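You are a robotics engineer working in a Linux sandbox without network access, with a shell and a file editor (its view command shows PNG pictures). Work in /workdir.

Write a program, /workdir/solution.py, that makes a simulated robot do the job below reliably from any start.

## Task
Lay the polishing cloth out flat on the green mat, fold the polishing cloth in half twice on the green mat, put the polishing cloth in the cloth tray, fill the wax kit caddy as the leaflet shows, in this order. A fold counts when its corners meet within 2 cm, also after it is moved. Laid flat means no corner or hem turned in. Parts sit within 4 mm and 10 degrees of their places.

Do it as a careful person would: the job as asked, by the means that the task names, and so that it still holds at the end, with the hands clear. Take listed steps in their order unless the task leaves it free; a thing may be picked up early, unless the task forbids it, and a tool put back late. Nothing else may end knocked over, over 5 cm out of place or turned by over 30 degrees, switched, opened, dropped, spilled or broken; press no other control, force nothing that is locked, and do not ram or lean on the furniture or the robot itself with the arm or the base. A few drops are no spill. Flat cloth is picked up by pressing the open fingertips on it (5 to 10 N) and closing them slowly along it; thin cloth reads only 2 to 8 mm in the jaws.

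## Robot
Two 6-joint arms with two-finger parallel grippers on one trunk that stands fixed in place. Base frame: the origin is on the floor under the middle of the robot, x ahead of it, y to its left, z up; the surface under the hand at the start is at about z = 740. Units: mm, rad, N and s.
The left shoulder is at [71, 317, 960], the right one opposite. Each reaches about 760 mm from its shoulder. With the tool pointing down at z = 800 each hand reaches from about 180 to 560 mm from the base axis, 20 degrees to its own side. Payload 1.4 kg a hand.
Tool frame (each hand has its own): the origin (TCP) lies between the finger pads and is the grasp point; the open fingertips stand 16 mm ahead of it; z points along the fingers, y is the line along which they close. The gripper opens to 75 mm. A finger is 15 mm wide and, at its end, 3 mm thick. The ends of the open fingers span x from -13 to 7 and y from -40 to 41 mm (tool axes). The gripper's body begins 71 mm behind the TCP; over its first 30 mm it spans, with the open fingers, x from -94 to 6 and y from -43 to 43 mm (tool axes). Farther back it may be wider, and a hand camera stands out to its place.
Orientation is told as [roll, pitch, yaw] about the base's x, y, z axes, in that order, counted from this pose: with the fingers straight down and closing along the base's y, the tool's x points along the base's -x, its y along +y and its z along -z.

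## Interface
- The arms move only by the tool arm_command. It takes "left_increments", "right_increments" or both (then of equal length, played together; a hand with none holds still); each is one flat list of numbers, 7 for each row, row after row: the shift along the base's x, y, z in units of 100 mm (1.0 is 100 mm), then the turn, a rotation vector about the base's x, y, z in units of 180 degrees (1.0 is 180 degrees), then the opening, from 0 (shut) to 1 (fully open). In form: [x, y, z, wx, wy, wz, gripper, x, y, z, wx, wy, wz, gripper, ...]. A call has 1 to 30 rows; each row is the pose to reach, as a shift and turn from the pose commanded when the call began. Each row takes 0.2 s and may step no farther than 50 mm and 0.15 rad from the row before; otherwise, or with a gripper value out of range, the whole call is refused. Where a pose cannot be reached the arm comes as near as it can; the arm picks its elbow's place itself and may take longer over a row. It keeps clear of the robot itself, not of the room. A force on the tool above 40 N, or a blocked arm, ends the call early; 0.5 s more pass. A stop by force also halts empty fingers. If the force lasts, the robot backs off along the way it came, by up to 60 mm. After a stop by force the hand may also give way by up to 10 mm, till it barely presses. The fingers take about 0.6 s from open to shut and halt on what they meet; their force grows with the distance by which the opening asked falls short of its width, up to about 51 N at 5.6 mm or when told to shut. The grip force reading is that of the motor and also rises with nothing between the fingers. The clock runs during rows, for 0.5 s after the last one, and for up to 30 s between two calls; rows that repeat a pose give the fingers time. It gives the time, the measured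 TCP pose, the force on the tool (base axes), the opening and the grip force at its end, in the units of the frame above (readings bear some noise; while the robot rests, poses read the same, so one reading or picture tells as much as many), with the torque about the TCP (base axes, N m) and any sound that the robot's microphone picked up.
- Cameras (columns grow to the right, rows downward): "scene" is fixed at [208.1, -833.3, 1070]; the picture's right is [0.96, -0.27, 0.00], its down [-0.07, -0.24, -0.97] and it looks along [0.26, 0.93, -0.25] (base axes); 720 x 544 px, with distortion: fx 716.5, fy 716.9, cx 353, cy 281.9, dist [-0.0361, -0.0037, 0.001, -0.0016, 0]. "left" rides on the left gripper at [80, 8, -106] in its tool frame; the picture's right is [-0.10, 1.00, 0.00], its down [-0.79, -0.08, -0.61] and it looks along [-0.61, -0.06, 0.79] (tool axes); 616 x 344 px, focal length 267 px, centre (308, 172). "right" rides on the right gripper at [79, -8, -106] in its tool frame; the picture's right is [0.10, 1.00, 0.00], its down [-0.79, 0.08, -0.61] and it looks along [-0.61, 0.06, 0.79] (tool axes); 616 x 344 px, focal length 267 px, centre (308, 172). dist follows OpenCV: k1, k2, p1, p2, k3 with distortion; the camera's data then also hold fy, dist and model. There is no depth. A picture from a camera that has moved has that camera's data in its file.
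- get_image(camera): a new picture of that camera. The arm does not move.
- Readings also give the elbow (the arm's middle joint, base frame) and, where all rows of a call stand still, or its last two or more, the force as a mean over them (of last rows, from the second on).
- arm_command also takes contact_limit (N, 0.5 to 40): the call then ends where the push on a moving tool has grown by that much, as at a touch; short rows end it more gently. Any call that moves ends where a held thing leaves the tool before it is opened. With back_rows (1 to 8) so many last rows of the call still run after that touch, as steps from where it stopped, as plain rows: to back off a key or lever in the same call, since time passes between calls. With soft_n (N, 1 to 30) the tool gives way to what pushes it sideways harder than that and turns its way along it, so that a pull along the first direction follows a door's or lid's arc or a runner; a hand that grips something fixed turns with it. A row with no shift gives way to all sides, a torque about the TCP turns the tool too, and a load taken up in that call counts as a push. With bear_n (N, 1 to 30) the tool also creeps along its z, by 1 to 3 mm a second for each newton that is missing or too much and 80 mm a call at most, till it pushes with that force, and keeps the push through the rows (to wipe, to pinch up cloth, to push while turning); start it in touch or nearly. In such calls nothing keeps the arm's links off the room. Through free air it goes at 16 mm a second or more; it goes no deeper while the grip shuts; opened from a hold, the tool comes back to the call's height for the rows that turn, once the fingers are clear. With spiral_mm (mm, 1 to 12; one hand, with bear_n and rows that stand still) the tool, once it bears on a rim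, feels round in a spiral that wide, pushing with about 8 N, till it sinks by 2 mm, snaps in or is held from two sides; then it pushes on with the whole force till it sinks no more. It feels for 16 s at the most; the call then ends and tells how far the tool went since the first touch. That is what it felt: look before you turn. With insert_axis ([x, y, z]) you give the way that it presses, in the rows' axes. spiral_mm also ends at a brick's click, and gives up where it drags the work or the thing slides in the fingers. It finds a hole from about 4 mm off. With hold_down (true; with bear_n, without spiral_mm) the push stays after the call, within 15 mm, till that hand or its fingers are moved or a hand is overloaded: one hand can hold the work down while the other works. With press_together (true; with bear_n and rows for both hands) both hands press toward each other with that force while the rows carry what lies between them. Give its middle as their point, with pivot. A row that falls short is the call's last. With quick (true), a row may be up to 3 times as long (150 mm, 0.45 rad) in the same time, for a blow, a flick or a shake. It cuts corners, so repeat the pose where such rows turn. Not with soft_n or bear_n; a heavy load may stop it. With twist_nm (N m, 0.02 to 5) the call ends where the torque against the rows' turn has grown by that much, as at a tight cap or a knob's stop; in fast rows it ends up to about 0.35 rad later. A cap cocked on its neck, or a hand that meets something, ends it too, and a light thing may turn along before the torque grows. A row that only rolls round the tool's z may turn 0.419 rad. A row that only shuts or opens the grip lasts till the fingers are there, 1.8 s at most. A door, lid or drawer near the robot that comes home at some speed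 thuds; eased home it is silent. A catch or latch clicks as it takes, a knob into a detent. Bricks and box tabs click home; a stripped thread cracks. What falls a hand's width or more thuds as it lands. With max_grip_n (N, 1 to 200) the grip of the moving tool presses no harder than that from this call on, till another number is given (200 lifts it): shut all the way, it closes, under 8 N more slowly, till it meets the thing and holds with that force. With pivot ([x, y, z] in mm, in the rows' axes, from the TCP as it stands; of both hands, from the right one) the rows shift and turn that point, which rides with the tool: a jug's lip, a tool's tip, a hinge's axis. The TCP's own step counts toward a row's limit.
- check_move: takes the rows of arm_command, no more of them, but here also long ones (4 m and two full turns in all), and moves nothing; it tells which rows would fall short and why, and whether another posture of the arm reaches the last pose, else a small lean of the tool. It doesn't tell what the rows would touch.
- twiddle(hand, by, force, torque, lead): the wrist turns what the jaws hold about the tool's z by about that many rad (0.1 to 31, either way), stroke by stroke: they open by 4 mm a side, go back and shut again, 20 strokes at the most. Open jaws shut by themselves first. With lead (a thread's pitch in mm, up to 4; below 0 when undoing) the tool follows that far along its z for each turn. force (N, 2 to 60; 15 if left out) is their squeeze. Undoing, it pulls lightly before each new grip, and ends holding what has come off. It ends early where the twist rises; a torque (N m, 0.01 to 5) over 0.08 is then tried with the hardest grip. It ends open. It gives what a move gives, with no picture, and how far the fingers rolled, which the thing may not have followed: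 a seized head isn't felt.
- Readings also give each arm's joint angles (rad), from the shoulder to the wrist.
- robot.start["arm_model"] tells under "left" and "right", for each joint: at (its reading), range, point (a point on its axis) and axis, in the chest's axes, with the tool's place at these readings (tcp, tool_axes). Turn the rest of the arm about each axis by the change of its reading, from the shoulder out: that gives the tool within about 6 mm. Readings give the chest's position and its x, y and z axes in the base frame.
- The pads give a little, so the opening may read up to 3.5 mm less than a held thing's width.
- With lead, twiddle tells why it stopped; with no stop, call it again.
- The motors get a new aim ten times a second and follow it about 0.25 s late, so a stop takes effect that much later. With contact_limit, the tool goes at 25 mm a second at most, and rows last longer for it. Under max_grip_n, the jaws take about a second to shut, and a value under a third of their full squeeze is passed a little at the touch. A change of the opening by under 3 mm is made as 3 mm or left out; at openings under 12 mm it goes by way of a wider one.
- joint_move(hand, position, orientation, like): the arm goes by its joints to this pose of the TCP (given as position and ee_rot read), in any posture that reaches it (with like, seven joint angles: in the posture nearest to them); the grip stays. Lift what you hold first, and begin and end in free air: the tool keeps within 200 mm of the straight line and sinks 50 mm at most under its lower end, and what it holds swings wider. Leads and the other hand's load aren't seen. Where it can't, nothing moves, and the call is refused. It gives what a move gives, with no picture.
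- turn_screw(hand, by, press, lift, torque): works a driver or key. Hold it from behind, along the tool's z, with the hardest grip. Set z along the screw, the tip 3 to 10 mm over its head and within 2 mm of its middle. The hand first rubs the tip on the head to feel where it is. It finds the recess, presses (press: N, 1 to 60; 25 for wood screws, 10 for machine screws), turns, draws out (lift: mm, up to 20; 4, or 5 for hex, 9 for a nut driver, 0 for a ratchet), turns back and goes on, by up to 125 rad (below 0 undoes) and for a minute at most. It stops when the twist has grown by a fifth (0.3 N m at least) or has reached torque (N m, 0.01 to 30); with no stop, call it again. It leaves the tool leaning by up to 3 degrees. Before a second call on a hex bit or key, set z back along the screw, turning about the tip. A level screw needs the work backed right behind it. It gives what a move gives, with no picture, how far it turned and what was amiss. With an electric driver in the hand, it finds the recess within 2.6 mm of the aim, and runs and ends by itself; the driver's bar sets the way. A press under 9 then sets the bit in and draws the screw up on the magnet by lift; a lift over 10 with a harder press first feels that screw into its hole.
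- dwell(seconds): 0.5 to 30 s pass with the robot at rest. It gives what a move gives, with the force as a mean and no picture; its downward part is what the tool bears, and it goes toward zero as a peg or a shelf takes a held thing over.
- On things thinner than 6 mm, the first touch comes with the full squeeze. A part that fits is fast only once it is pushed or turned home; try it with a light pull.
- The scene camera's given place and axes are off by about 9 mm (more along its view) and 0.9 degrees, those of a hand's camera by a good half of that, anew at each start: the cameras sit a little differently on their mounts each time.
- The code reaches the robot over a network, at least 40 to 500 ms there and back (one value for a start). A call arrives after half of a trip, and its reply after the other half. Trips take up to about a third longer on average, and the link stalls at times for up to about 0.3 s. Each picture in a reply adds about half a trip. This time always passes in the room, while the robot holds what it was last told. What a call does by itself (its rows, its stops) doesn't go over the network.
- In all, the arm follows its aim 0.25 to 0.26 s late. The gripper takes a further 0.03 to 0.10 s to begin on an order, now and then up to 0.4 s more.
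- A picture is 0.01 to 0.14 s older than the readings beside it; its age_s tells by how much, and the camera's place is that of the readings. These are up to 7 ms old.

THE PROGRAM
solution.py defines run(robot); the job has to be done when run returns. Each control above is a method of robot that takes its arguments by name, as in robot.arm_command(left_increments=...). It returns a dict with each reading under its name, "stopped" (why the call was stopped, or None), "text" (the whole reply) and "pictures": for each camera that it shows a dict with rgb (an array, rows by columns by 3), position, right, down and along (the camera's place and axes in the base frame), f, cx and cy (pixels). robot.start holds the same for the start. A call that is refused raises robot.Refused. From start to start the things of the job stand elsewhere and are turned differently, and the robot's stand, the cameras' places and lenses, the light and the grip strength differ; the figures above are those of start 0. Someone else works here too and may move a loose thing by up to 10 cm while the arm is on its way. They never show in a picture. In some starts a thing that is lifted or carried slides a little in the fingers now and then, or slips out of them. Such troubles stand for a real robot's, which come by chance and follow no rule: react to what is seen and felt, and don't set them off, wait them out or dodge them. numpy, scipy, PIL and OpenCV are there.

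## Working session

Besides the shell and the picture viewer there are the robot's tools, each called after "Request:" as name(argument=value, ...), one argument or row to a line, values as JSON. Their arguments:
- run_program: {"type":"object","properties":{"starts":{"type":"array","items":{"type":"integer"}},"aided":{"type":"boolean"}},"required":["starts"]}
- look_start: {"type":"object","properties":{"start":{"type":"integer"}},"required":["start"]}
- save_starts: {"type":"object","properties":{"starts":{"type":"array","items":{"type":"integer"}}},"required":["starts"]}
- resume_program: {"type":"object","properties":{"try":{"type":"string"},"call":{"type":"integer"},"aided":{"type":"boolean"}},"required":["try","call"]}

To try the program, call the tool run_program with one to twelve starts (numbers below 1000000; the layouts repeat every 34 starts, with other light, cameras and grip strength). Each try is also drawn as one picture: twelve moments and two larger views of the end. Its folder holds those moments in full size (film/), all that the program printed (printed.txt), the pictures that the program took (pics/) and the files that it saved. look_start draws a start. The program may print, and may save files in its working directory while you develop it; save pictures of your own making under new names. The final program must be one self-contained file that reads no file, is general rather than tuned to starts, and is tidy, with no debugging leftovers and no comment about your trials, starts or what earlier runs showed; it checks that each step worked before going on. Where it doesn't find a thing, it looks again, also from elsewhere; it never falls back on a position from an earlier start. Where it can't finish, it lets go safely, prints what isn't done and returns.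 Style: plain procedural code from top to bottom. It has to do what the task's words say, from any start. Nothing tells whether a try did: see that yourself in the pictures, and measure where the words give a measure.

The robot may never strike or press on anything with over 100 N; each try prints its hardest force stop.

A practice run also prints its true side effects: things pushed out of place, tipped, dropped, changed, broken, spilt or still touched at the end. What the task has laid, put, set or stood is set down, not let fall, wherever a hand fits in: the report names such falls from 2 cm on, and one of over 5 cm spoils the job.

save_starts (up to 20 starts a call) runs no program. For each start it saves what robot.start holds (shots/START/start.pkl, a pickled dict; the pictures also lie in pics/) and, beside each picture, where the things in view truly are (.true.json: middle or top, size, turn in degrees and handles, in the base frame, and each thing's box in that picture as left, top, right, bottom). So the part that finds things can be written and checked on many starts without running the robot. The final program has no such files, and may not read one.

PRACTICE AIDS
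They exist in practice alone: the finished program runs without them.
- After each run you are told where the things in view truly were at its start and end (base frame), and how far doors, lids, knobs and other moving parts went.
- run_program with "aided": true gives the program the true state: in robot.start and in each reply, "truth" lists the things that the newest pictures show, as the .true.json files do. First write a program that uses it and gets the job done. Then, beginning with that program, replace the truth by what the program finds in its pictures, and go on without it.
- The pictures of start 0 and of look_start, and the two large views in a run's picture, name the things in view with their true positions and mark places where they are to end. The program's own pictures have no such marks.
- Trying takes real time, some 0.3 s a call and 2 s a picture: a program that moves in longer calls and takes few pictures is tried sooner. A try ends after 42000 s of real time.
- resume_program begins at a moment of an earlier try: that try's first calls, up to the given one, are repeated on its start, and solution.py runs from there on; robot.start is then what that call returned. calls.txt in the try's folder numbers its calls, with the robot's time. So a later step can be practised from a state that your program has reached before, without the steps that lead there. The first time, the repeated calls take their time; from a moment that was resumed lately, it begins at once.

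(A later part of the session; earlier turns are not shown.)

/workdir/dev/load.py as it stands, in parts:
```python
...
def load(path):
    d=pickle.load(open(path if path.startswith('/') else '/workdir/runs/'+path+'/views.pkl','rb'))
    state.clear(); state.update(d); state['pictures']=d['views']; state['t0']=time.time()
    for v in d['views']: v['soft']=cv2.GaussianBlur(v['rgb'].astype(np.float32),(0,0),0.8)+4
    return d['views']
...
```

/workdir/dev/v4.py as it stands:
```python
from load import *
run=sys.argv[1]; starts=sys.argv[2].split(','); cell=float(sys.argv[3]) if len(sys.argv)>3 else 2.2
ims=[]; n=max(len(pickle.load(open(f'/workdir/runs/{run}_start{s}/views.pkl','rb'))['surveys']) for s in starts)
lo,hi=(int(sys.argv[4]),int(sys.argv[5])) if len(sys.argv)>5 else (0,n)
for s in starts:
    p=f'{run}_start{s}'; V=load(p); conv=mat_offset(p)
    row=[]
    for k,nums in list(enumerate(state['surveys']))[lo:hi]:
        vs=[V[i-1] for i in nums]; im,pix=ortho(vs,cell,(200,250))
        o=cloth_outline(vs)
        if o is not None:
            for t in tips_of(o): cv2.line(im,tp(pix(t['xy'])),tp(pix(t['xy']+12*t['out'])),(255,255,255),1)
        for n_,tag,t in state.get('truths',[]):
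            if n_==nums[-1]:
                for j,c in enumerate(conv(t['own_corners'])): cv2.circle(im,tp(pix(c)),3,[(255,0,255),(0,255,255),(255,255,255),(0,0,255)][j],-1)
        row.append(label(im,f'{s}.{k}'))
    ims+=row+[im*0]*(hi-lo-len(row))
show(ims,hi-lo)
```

```bash
cd /workdir/dev; cat load.py; python3 v4.py 018 9,11,13,17,22,26 2.4 0 9; ls ../runs/018_start0 ../runs/018_start0/film | head -40
```

```text
import sys,os,pickle,glob,time; sys.path.insert(0,'/workdir'); os.chdir('/tmp')
import solution as S
from solution import *
np.set_printoptions(precision=1,suppress=True,linewidth=200)
def load(path):
    d=pickle.load(open(path if path.startswith('/') else '/workdir/runs/'+path+'/views.pkl','rb'))
    state.clear(); state.update(d); state['pictures']=d['views']; state['t0']=time.time()
    for v in d['views']: v['soft']=cv2.GaussianBlur(v['rgb'].astype(np.float32),(0,0),0.8)+4
    return d['views']
def show(ims,cols,name='m',scale=1):
    ims=[np.ascontiguousarray(i if i.ndim==3 else np.dstack([i]*3)).astype(np.uint8) for i in ims]
    H=max(i.shape[0] for i in ims); W=max(i.shape[1] for i in ims)
    ims=[np.pad(i,((0,H-i.shape[0]),(0,W-i.shape[1]),(0,0))) for i in ims]
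    ims+=[ims[0]*0]*(-len(ims)%cols)
    im=np.vstack([np.hstack(ims[k:k+cols]) for k in range(0,len(ims),cols)])
    if scale!=1: im=cv2.resize(im,None,fx=scale,fy=scale,interpolation=cv2.INTER_AREA if scale<1 else cv2.INTER_CUBIC)
    cv2.imwrite(f'/workdir/view/{name}.png',im[:,:,::-1])
def label(im,text):
    im=np.ascontiguousarray(im.astype(np.uint8)); cv2.putText(im,str(text),(3,14),0,0.5,(0,0,0),3); cv2.putText(im,str(text),(3,14),0,0.5,(255,255,0),1); return im
def ortho(vs,cell=1.0,half=(230,280),z=MAT_Z+2):
    vs=vs if isinstance(vs,list) else [vs]
    m=errors_of('mat')
    x,y=np.meshgrid(np.arange(half[0],-half[0],-cell),np.arange(half[1],-half[1],-cell),indexing='ij')
    P=at_height(np.stack([x+m[0],y+m[1]],-1),z)
    im=np.zeros(x.shape+(3,),np.uint8)
    for v in vs[::-1]:
        ok=sees(v,P); im[ok]=sample(v['rgb'],np.clip(project(v,P),-9,9999))[ok]
    def pix(xy): 
        xy=np.asarray(xy)[...,:2]; return np.stack([(half[1]-(xy[...,1]-m[1]))/cell,(half[0]-(xy[...,0]-m[0]))/cell],-1).round().astype(np.int32)
    return im,pix
def tp(p): return tuple(int(a) for a in p)
def mat_offset(run):
    import json,re
    s=int(run.split('start')[1].split('/')[0])%34
    T={0:(440,100),1:(490,-200),2:(340,150),3:(440,150),4:(390,-100),5:(390,100),6:(340,0),7:(440,150),8:(490,-100),9:(440,0),10:(440,50),11:(390,100),12:(440,-150),13:(390,150),14:(490,-100),15:(340,100),16:(340,100),17:(440,0),18:(390,0),19:(440,100),20:(490,-100),21:(490,-100),22:(440,250),23:(390,0),24:(440,150),25:(440,150),26:(440,-50),27:(490,0),28:(440,-150),29:(490,-100),30:(490,-100),31:(390,0),32:(390,-100),33:(390,-100)}
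    c=np.array(T[s],float)
    return lambda xy: from_local('mat',np.asarray(xy,float)[...,:2]-c)
../runs/018_start0:
calls.txt
film
film.png
log.txt
pics
printed.txt
solution.py
views.pkl

../runs/018_start0/film:
00_0s.png
01_45s.png
02_90s.png
03_128s.png
04_189s.png
05_247s.png
06_346s.png
07_415s.png
08_459s.png
09_509s.png
10_556s.png
11_612s.png
```

View /workdir/view/m.png

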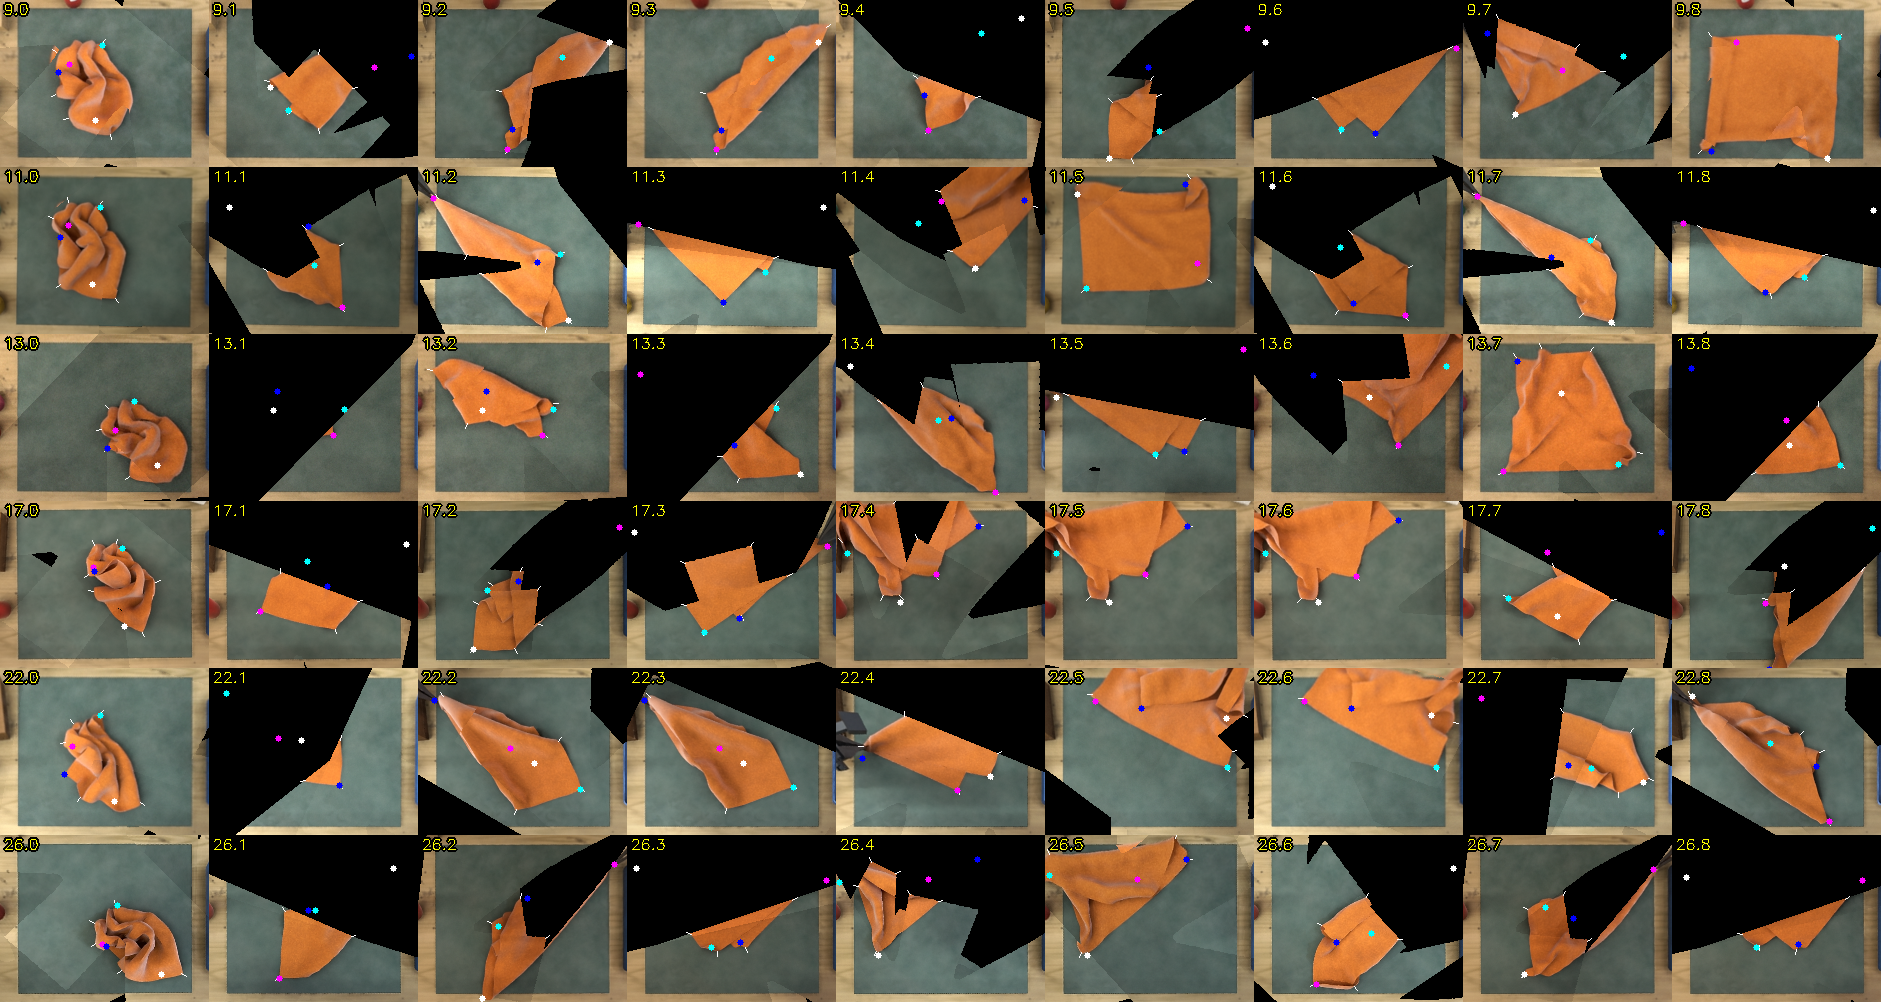

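```bash
cd /workdir/runs; grep -h "TRUTH" */log.txt | grep -v "open False" | cut -c1-260 | head -40; echo; grep -h "TRUTH survey" 01[78]*/log.txt | awk '{print}' | python3 -c "
import sys,re
for l in sys.stdin:
    m=re.search(r'diag \[ *([\d.]+) +([\d.]+)',l)
    if m and min(float(m[1]),float(m[2]))>415: print(l[:250].rstrip())
" | head -40; python3 -c "
import json
d=json.load(open('/workdir/shots/0/'+[f for f in __import__('os').listdir('/workdir/shots/0') if f.endswith('true.json')][0])) if any(f.endswith('true.json') for f in __import__('os').listdir('/workdir/shots/0')) else None
print(d)
" | cut -c1-1500; ls /workdir/shots/0 /workdir/shots/0/*
```

```text
  33.2    79 TRUTH start [[392, 162, 744], [471, 117, 750], [313, 26, 744], [366, 171, 752]] open 0.24 top 826.0 sides [ 28.7  91.1 182.4 154.6]
  44.1   164 TRUTH hanging [[393, 262, 943], [498, 198, 996], [450, 144, 938], [380, 271, 1023]] open 0.15 top 1111.0 sides [ 81.5 133.9  92.6 168.1]
  54.7   248 TRUTH laid [[436, 227, 761], [474, 161, 744], [425, 127, 745], [403, 165, 748]] open 0.17 top 810.0 sides [71.4 78.  59.6 44. ]
  66.2   406 TRUTH hanging [[406, -30, 1060], [493, -56, 1109], [403, -129, 1004], [427, -41, 1087]] open 0.13 top 1189.0 sides [ 35.9 103.2 156.4 123.3]
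  76.1   505 TRUTH laid [[337, 143, 748], [449, 67, 744], [462, -141, 741], [395, 113, 746]] open 0.23 top 803.0 sides [ 65.3 135.4 208.4 262.7]
  35.1    83 TRUTH start [[504, -107, 744], [541, -196, 750], [363, -160, 744], [467, -101, 745]] open 0.25 top 819.0 sides [ 37.5  96.6 181.7 119.6]
  51.0   188 TRUTH hanging [[558, -274, 1048], [566, -334, 1052], [425, -314, 893], [523, -278, 1054]] open 0.14 top 1116.0 sides [ 35.7  60.7 213.5 191.9]
  72.9   356 TRUTH laid [[523, -98, 747], [563, -159, 746], [416, -306, 744], [438, -93, 751]] open 0.26 top 812.0 sides [ 85.2  73.  207.9 214.2]
  89.2   415 TRUTH hanging [[523, -98, 747], [563, -159, 747], [411, -309, 744], [439, -93, 752]] open 0.26 top 811.0 sides [ 84.3  72.9 213.6 218. ]
  31.1    77 TRUTH start [[393, 230, 744], [458, 163, 760], [283, 141, 744], [343, 256, 744]] open 0.27 top 819.0 sides [ 56.4  94.7 177.1 129.7]
  47.5   196 TRUTH hanging [[334, 263, 874], [368, 235, 893], [264, 268, 922], [280, 253, 919]] open 0.13 top 1092.0 sides [ 71.   48.  112.9  22.1]
  63.9   308 TRUTH laid [[355, 236, 744], [381, 183, 746], [276, 218, 774], [286, 212, 758]] open 0.24 top 808.0 sides [ 74.4  59.1 114.2  19.8]
  40.2    99 TRUTH start [[501, 185, 744], [548, 113, 752], [355, 112, 744], [479, 203, 761]] open 0.25 top 823.0 sides [ 33.1  86.4 193.2 154.7]
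  55.8   219 TRUTH hanging [[480, 286, 998], [508, 214, 1021], [419, 247, 886], [439, 298, 1059]] open 0.14 top 1092.0 sides [ 74.5  80.6 165.  181.5]
  69.3   333 TRUTH laid [[504, 132, 744], [466, 71, 744], [393, 213, 750], [467, 125, 753]] open 0.19 top 813.0 sides [ 38.7  71.9 159.8 115. ]
  85.9   408 TRUTH hanging [[400, -11, 744], [526, -15, 913], [434, -25, 1144], [443, 93, 842]] open 0.14 top 1157.0 sides [149.2 210.8 248.8 324.4]
  99.7   471 TRUTH laid [[405, -38, 744], [538, 174, 756], [412, 397, 741], [359, 118, 744]] open 0.44 top 769.0 sides [162.6 250.6 256.6 284. ]
  38.4    89 TRUTH start [[360, -83, 744], [425, -150, 751], [248, -175, 744], [312, -76, 744]] open 0.24 top 818.0 sides [ 48.5  93.6 178.9 117.9]
  56.6   221 TRUTH hanging [[422, -136, 1026], [423, -226, 826], [339, -237, 886], [390, -146, 1030]] open 0.14 top 1128.0 sides [ 33.8 219.3 103.8 177.8]
  68.6   305 TRUTH laid [[379, 79, 744], [432, -174, 747], [341, -158, 744], [338, 88, 744]] open 0.36 top 807.0 sides [ 42.  258.5  92.4 246. ]
  80.3   385 TRUTH hanging [[377, 64, 922], [382, 59, 1141], [340, 110, 930], [324, 138, 812]] open 0.16 top 1177.0 sides [142.8 219.1 221.1 122.3]
  92.8   448 TRUTH laid [[382, -33, 744], [385, -300, 744], [424, -54, 751], [332, 107, 744]] open 0.43 top 795.0 sides [148.7 267.  249.2 185.6]
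  32.1    78 TRUTH start [[403, 176, 746], [485, 132, 750], [333, 54, 744], [378, 186, 746]] open 0.26 top 806.0 sides [ 26.9  93.1 171.  139.5]
  43.5   165 TRUTH hanging [[357, 274, 926], [465, 200, 1034], [412, 153, 908], [323, 242, 955]] open 0.16 top 1102.0 sides [ 55.  169.7 144.5 134.4]
  54.4   251 TRUTH laid [[386, 201, 774], [468, 40, 749], [401, 149, 744], [373, 177, 751]] open 0.2 top 806.0 sides [ 35.7 182.4 128.   40.2]
  69.9   410 TRUTH hanging [[366, -12, 1099], [372, -85, 906], [338, -111, 831], [391, -87, 999]] open 0.12 top 1168.0 sides [127.5 206.4  86.4 177.8]
  80.9   472 TRUTH laid [[311, 300, 771], [372, 95, 765], [375, -96, 744], [351, 107, 744]] open 0.41 top 778.0 sides [198.9 214.  192.2 204.4]
  30.9    76 TRUTH start [[464, 241, 744], [524, 157, 772], [326, 135, 744], [382, 237, 744]] open 0.24 top 795.0 sides [ 82.1 107.  201.2 116.4]
  42.5   159 TRUTH hanging [[486, 276, 882], [472, 244, 880], [391, 229, 870], [383, 291, 889]] open 0.14 top 1075.0 sides [104.3  35.   83.   65.3]
  54.4   242 TRUTH laid [[475, 211, 744], [461, 208, 757], [335, 193, 755], [351, 226, 744]] open 0.23 top 797.0 sides [124.9  19.3 126.9  38.3]
  64.9   318 TRUTH hanging [[441, 51, 892], [393, 0, 845], [460, 39, 1108], [436, 4, 1130]] open 0.12 top 1163.0 sides [242.6  84.3 274.2  47.8]
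  75.8   395 TRUTH laid [[432, 82, 744], [402, 0, 744], [458, 257, 744], [404, 301, 744]] open 0.32 top 794.0 sides [220.8  87.3 263.   69.7]
  44.7   124 TRUTH survey [[-48, 62, 1], [31, 17, 7], [-127, -74, 1], [-74, 71, 9]] open 0.24 top 83.0 sides [ 91. 182. 155.  29.] diag [157. 118.]
  63.5   272 TRUTH hanging [[-6, -186, 46], [-52, -250, 161], [-126, -209, 396], [-41, -256, 175]] open 0.11 top 434.0 sides [139. 250. 241. 151.] diag [371.  19.]
  82.9   397 TRUTH survey [[-47, -125, 1], [-23, -78, 14], [29, 208, 1], [-17, -77, 13]] open 0.31 top 51.0 sides [ 54. 291. 289.  58.] diag [342.   6.]
  96.9   483 TRUTH hanging [[-88, -227, 439], [-95, -232, 95], [-108, -202, 1], [-1, -198, 181]] open 0.11 top 439.0 sides [344. 100. 209. 274.] diag [439. 132.]
 119.4   602 TRUTH survey [[-17, 205, 16], [-22, -138, 21], [-70, -193, 1], [-102, -44, 1]] open 0.29 top 37.0 sides [343.  76. 152. 264.] diag [402. 125.]
 141.1   742 TRUTH hanging [[151, 184, 298], [193, -66, 66], [143, -198, 279], [117, -60, 234]] open 0.23 top 306.0 sides [344. 256. 147. 255.] diag [383. 184.]
 145.4   784 TRUTH held [[-112, 191, 19], [122, -50, 3], [-103, -210, 18], [-30, -56, 1]] open 0.38 top 39.0 sides [336. 276. 171. 261.] diag [401. 152.]
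 169.8   886 TRUTH survey [[-138, 183, 11], [122, -50, 3], [-118, -206, 13], [-30, -56, 1]] open 0.39 top 40.0 sides [349. 286. 174. 262.] diag [390. 152.]

 360.7  2154 TRUTH survey [[-64, 148, 1], [-46, -204, 12], [244, -162, -2], [224, 148, 15]] open 0.95 top 21.0 sides [353. 293. 311. 288.] diag [437. 444.]
 403.3  2378 TRUTH survey [[-117, 167, 1], [-125, -186, 1], [150, -187, 1], [153, 167, 11]] open 0.97 top 19.0 sides [353. 275. 354. 270.] diag [443. 449.]
 353.1  2038 TRUTH survey [[196, 141, -2], [-138, 98, 4], [-115, -194, 2], [228, -136, 16]] open 0.98 top 19.0 sides [337. 293. 348. 279.] diag [457. 435.]
 387.9  2128 TRUTH survey [[196, 141, -2], [-138, 98, 4], [-115, -194, 2], [228, -136, 16]] open 0.98 top 19.0 sides [337. 293. 348. 279.] diag [457. 435.]
 402.7  2226 TRUTH survey [[155, -186, 10], [151, 165, 1], [-77, 166, 1], [-116, -177, 1]] open 0.89 top 24.0 sides [351. 228. 345. 271.] diag [422. 434.]
None
/workdir/shots/0/start.pkl

/workdir/shots/0:
pics
start.pkl

/workdir/shots/0/pics:
000_left.json
000_left.png
000_left.true.json
000_right.json
000_right.png
000_right.true.json
000_scene.json
000_scene.png
000_scene.true.json
```

```bash
cd /workdir/dev; python3 v4.py 017 0,1,2,4,6,8 2.4 0 9; ls ../runs | sed 's/_start.*//' | sort | uniq -c; grep -h ACT ../runs/017_start{0,1,2,4,6,8}/log.txt | cut -c1-90 | head -60
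```

```text
      1 003
      4 004
      4 005
      8 006
     12 007
     12 008
     12 009
      1 010
     12 011
      1 012
      1 013
      1 014
      1 015
      1 016
     12 017
     12 018
  40.2   107 ACT any [-121.1 -125.2]
  84.4   448 ACT corner [  55.7 -169.1]
 134.6   787 ACT corner [ -81.3 -215.1]
 184.3  1102 ACT diagonal 451.68814061474575 {'left': np.float64(197.25068129565435), 'rig
 227.8  1353 ACT hem 300.0 [array([116.1, 179.2]), array([-62.9,  56. ])] {'left': np.floa
 272.5  1608 ACT hem 360.0 [array([ -47.9, -133.1]), array([ 195.8, -155.7])] {'left': np.
 317.0  1846 ACT hem 300.0 [array([-106.9,   91.9]), array([ -82.2, -144.7])] {'left': np.
 360.7  2156 ACT hem 360.0 [array([-63.2, 112.2]), array([ -49.1, -170. ])] {'left': np.fl
 403.3  2378 ACT fold [0. 0. 0. 0. 0. 0. 0.]
 443.7  2618 ACT fold2 left lean 10.0 gap 47.470220426373004 cost 0.7704885058109009 inner
 466.4  2718 ACT fold2 left lean 10.0 gap 53.43524536978276 cost 0.7821949785825659 inner 
  49.1   128 ACT any [-175.4   -3.5]
  96.9   496 ACT corner [  94.9 -117.6]
 154.3   871 ACT diagonal 415.0872875565164 {'left': np.float64(174.82831306570304), 'righ
 221.3  1270 ACT hem 300.0 [array([ 65.7, 163.8]), array([-115.3,   88.3])] {'left': np.fl
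 281.6  1636 ACT hem 360.0 [array([-110. ,  -56.7]), array([  88.7, -141.8])] {'left': np.
 349.0  2014 ACT hem 360.0 [array([-33.7, 195.8]), array([139.6, 161.8])] {'left': np.floa
 395.3  2175 ACT corner [ 75.3 274.3]
 430.9  2261 ACT hem 300.0 [array([  9.1, 159.6]), array([134.9, 136.8])] {'left': np.floa
  43.0   114 ACT any [124.6  16.6]
  87.2   492 ACT corner [ 13.2 -91. ]
 132.2   753 ACT hem 300.0 [array([42.3, 46.9]), array([ 104.9, -166.2])] {'left': np.floa
 180.0  1043 ACT corner [   2.9 -135.7]
 224.8  1380 ACT diagonal 419.96118991550196 {'left': np.float64(184.8548184857951), 'righ
 275.6  1711 ACT hem 360.0 [array([126.7,   5. ]), array([ -61.1, -204.6])] {'left': np.fl
 334.4  2033 ACT hem 360.0 [array([168.3,  87.5]), array([ 101.7, -131.9])] {'left': np.fl
 386.4  2271 ACT hem 300.0 [array([129.3, 100.1]), array([ 155.7, -108.2])] {'left': np.fl
  52.0   136 ACT any [-26.6  41.3]
  90.8   442 ACT corner [ 121.4 -140.3]
 140.5   757 ACT diagonal 433.6513297532342 {'left': np.float64(194.1876576605343), 'right
 194.5  1095 ACT hem 360.0 [array([111.3, 177.9]), array([-59.7,  50.4])] {'left': np.floa
 244.8  1373 ACT hem 360.0 [array([ -88.7, -146.9]), array([ 158.9, -157.1])] {'left': np.
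 297.9  1646 ACT hem 300.0 [array([-86.7, 132. ]), array([-90.5, -86.4])] {'left': np.floa
 335.6  1814 ACT hem 300.0 [array([-79.5, 127.3]), array([-48.5, -94.2])] {'left': np.floa
 389.0  2115 ACT hem 300.0 [array([198.3, 129. ]), array([ 39.3, 113.1])] {'left': np.floa
  43.1   120 ACT any [108.  54.]
  90.3   528 ACT corner [ -28.9 -109.1]
 133.9   846 ACT corner [ -36.9 -155.2]
 175.7  1146 ACT corner [ 102.2 -185.3]
 220.5  1463 ACT diagonal 452.91475527751703 {'left': np.float64(198.17955544865654), 'rig
 271.9  1767 ACT hem 300.0 [array([-81.1, 182.2]), array([104.8,  59. ])] {'left': np.floa
 322.6  2039 ACT hem 300.0 [array([176.4, -87.5]), array([ -11.6, -115.9])] {'left': np.fl
 367.6  2324 ACT corner [ 115.1 -116.1]Traceback (most recent call last):
  File "/workdir/dev/v4.py", line 3, in <module>
    ims=[]; n=max(len(pickle.load(open(f'/workdir/runs/{run}_start{s}/views.pkl','rb'))['surveys']) for s in starts)
              ~~~^^^^^^^^^^^^^^^^^^^^^^^^^^^^^^^^^^^^^^^^^^^^^^^^^^^^^^^^^^^^^^^^^^^^^^^^^^^^^^^^^^^^^^^^^^^^^^^^^^^
  File "/workdir/dev/v4.py", line 3, in <genexpr>
    ims=[]; n=max(len(pickle.load(open(f'/workdir/runs/{run}_start{s}/views.pkl','rb'))['surveys']) for s in starts)
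                                  ~~~~^^^^^^^^^^^^^^^^^^^^^^^^^^^^^^^^^^^^^^^^^^^^^^^^
FileNotFoundError: [Errno 2] No such file or directory: '/workdir/runs/017_start8/views.pkl'
grep: ../runs/017_start8/log.txt: No such file or directory
```

View /workdir/view/m.png

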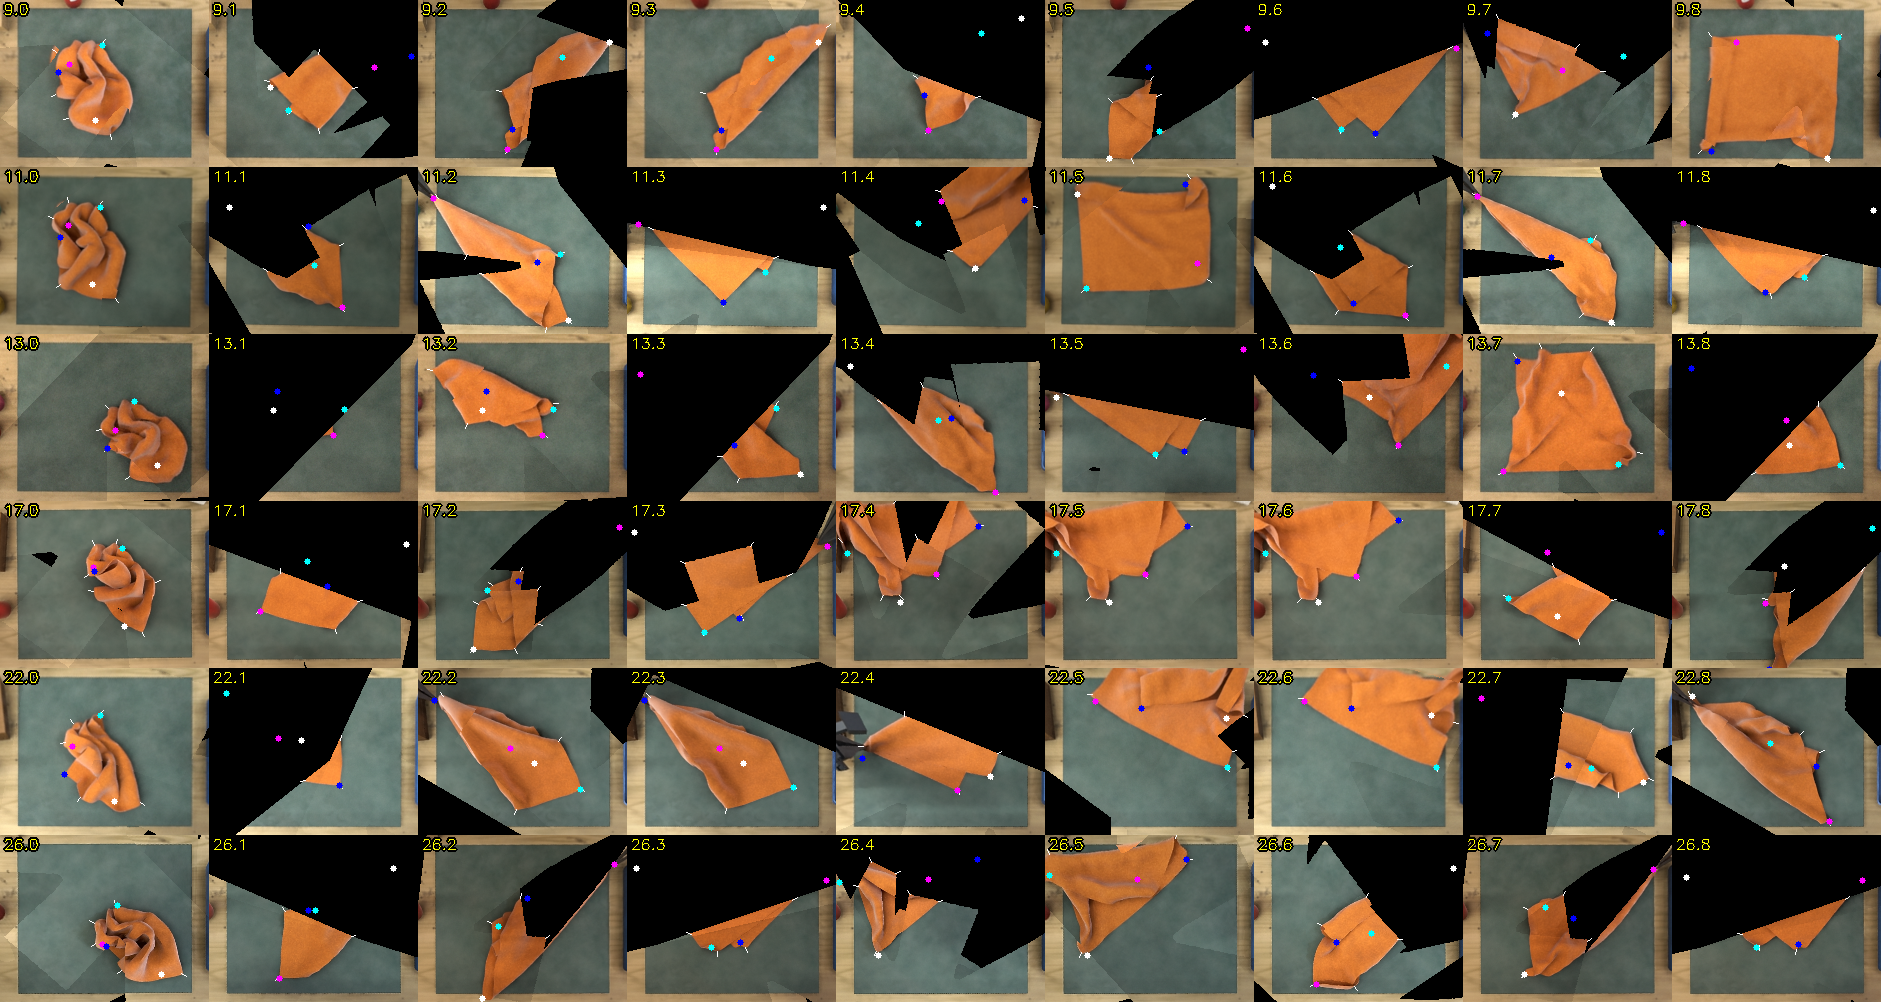

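```bash
cd /workdir/dev; ls -d ../runs/017* ../runs/009* | xargs -n1 basename | tr '\n' ' '; S=$(ls -d ../runs/017* | sed 's/.*start//' | sort -n | head -6 | paste -sd,); python3 v4.py 017 $S 2.4 0 9
```

```text
009_start0 009_start1 009_start12 009_start2 009_start22 009_start27 009_start3 009_start4 009_start5 009_start6 009_start7 009_start9 017_start0 017_start1 017_start12 017_start2 017_start22 017_start27 017_start3 017_start4 017_start5 017_start6 017_start7 017_start9 
```

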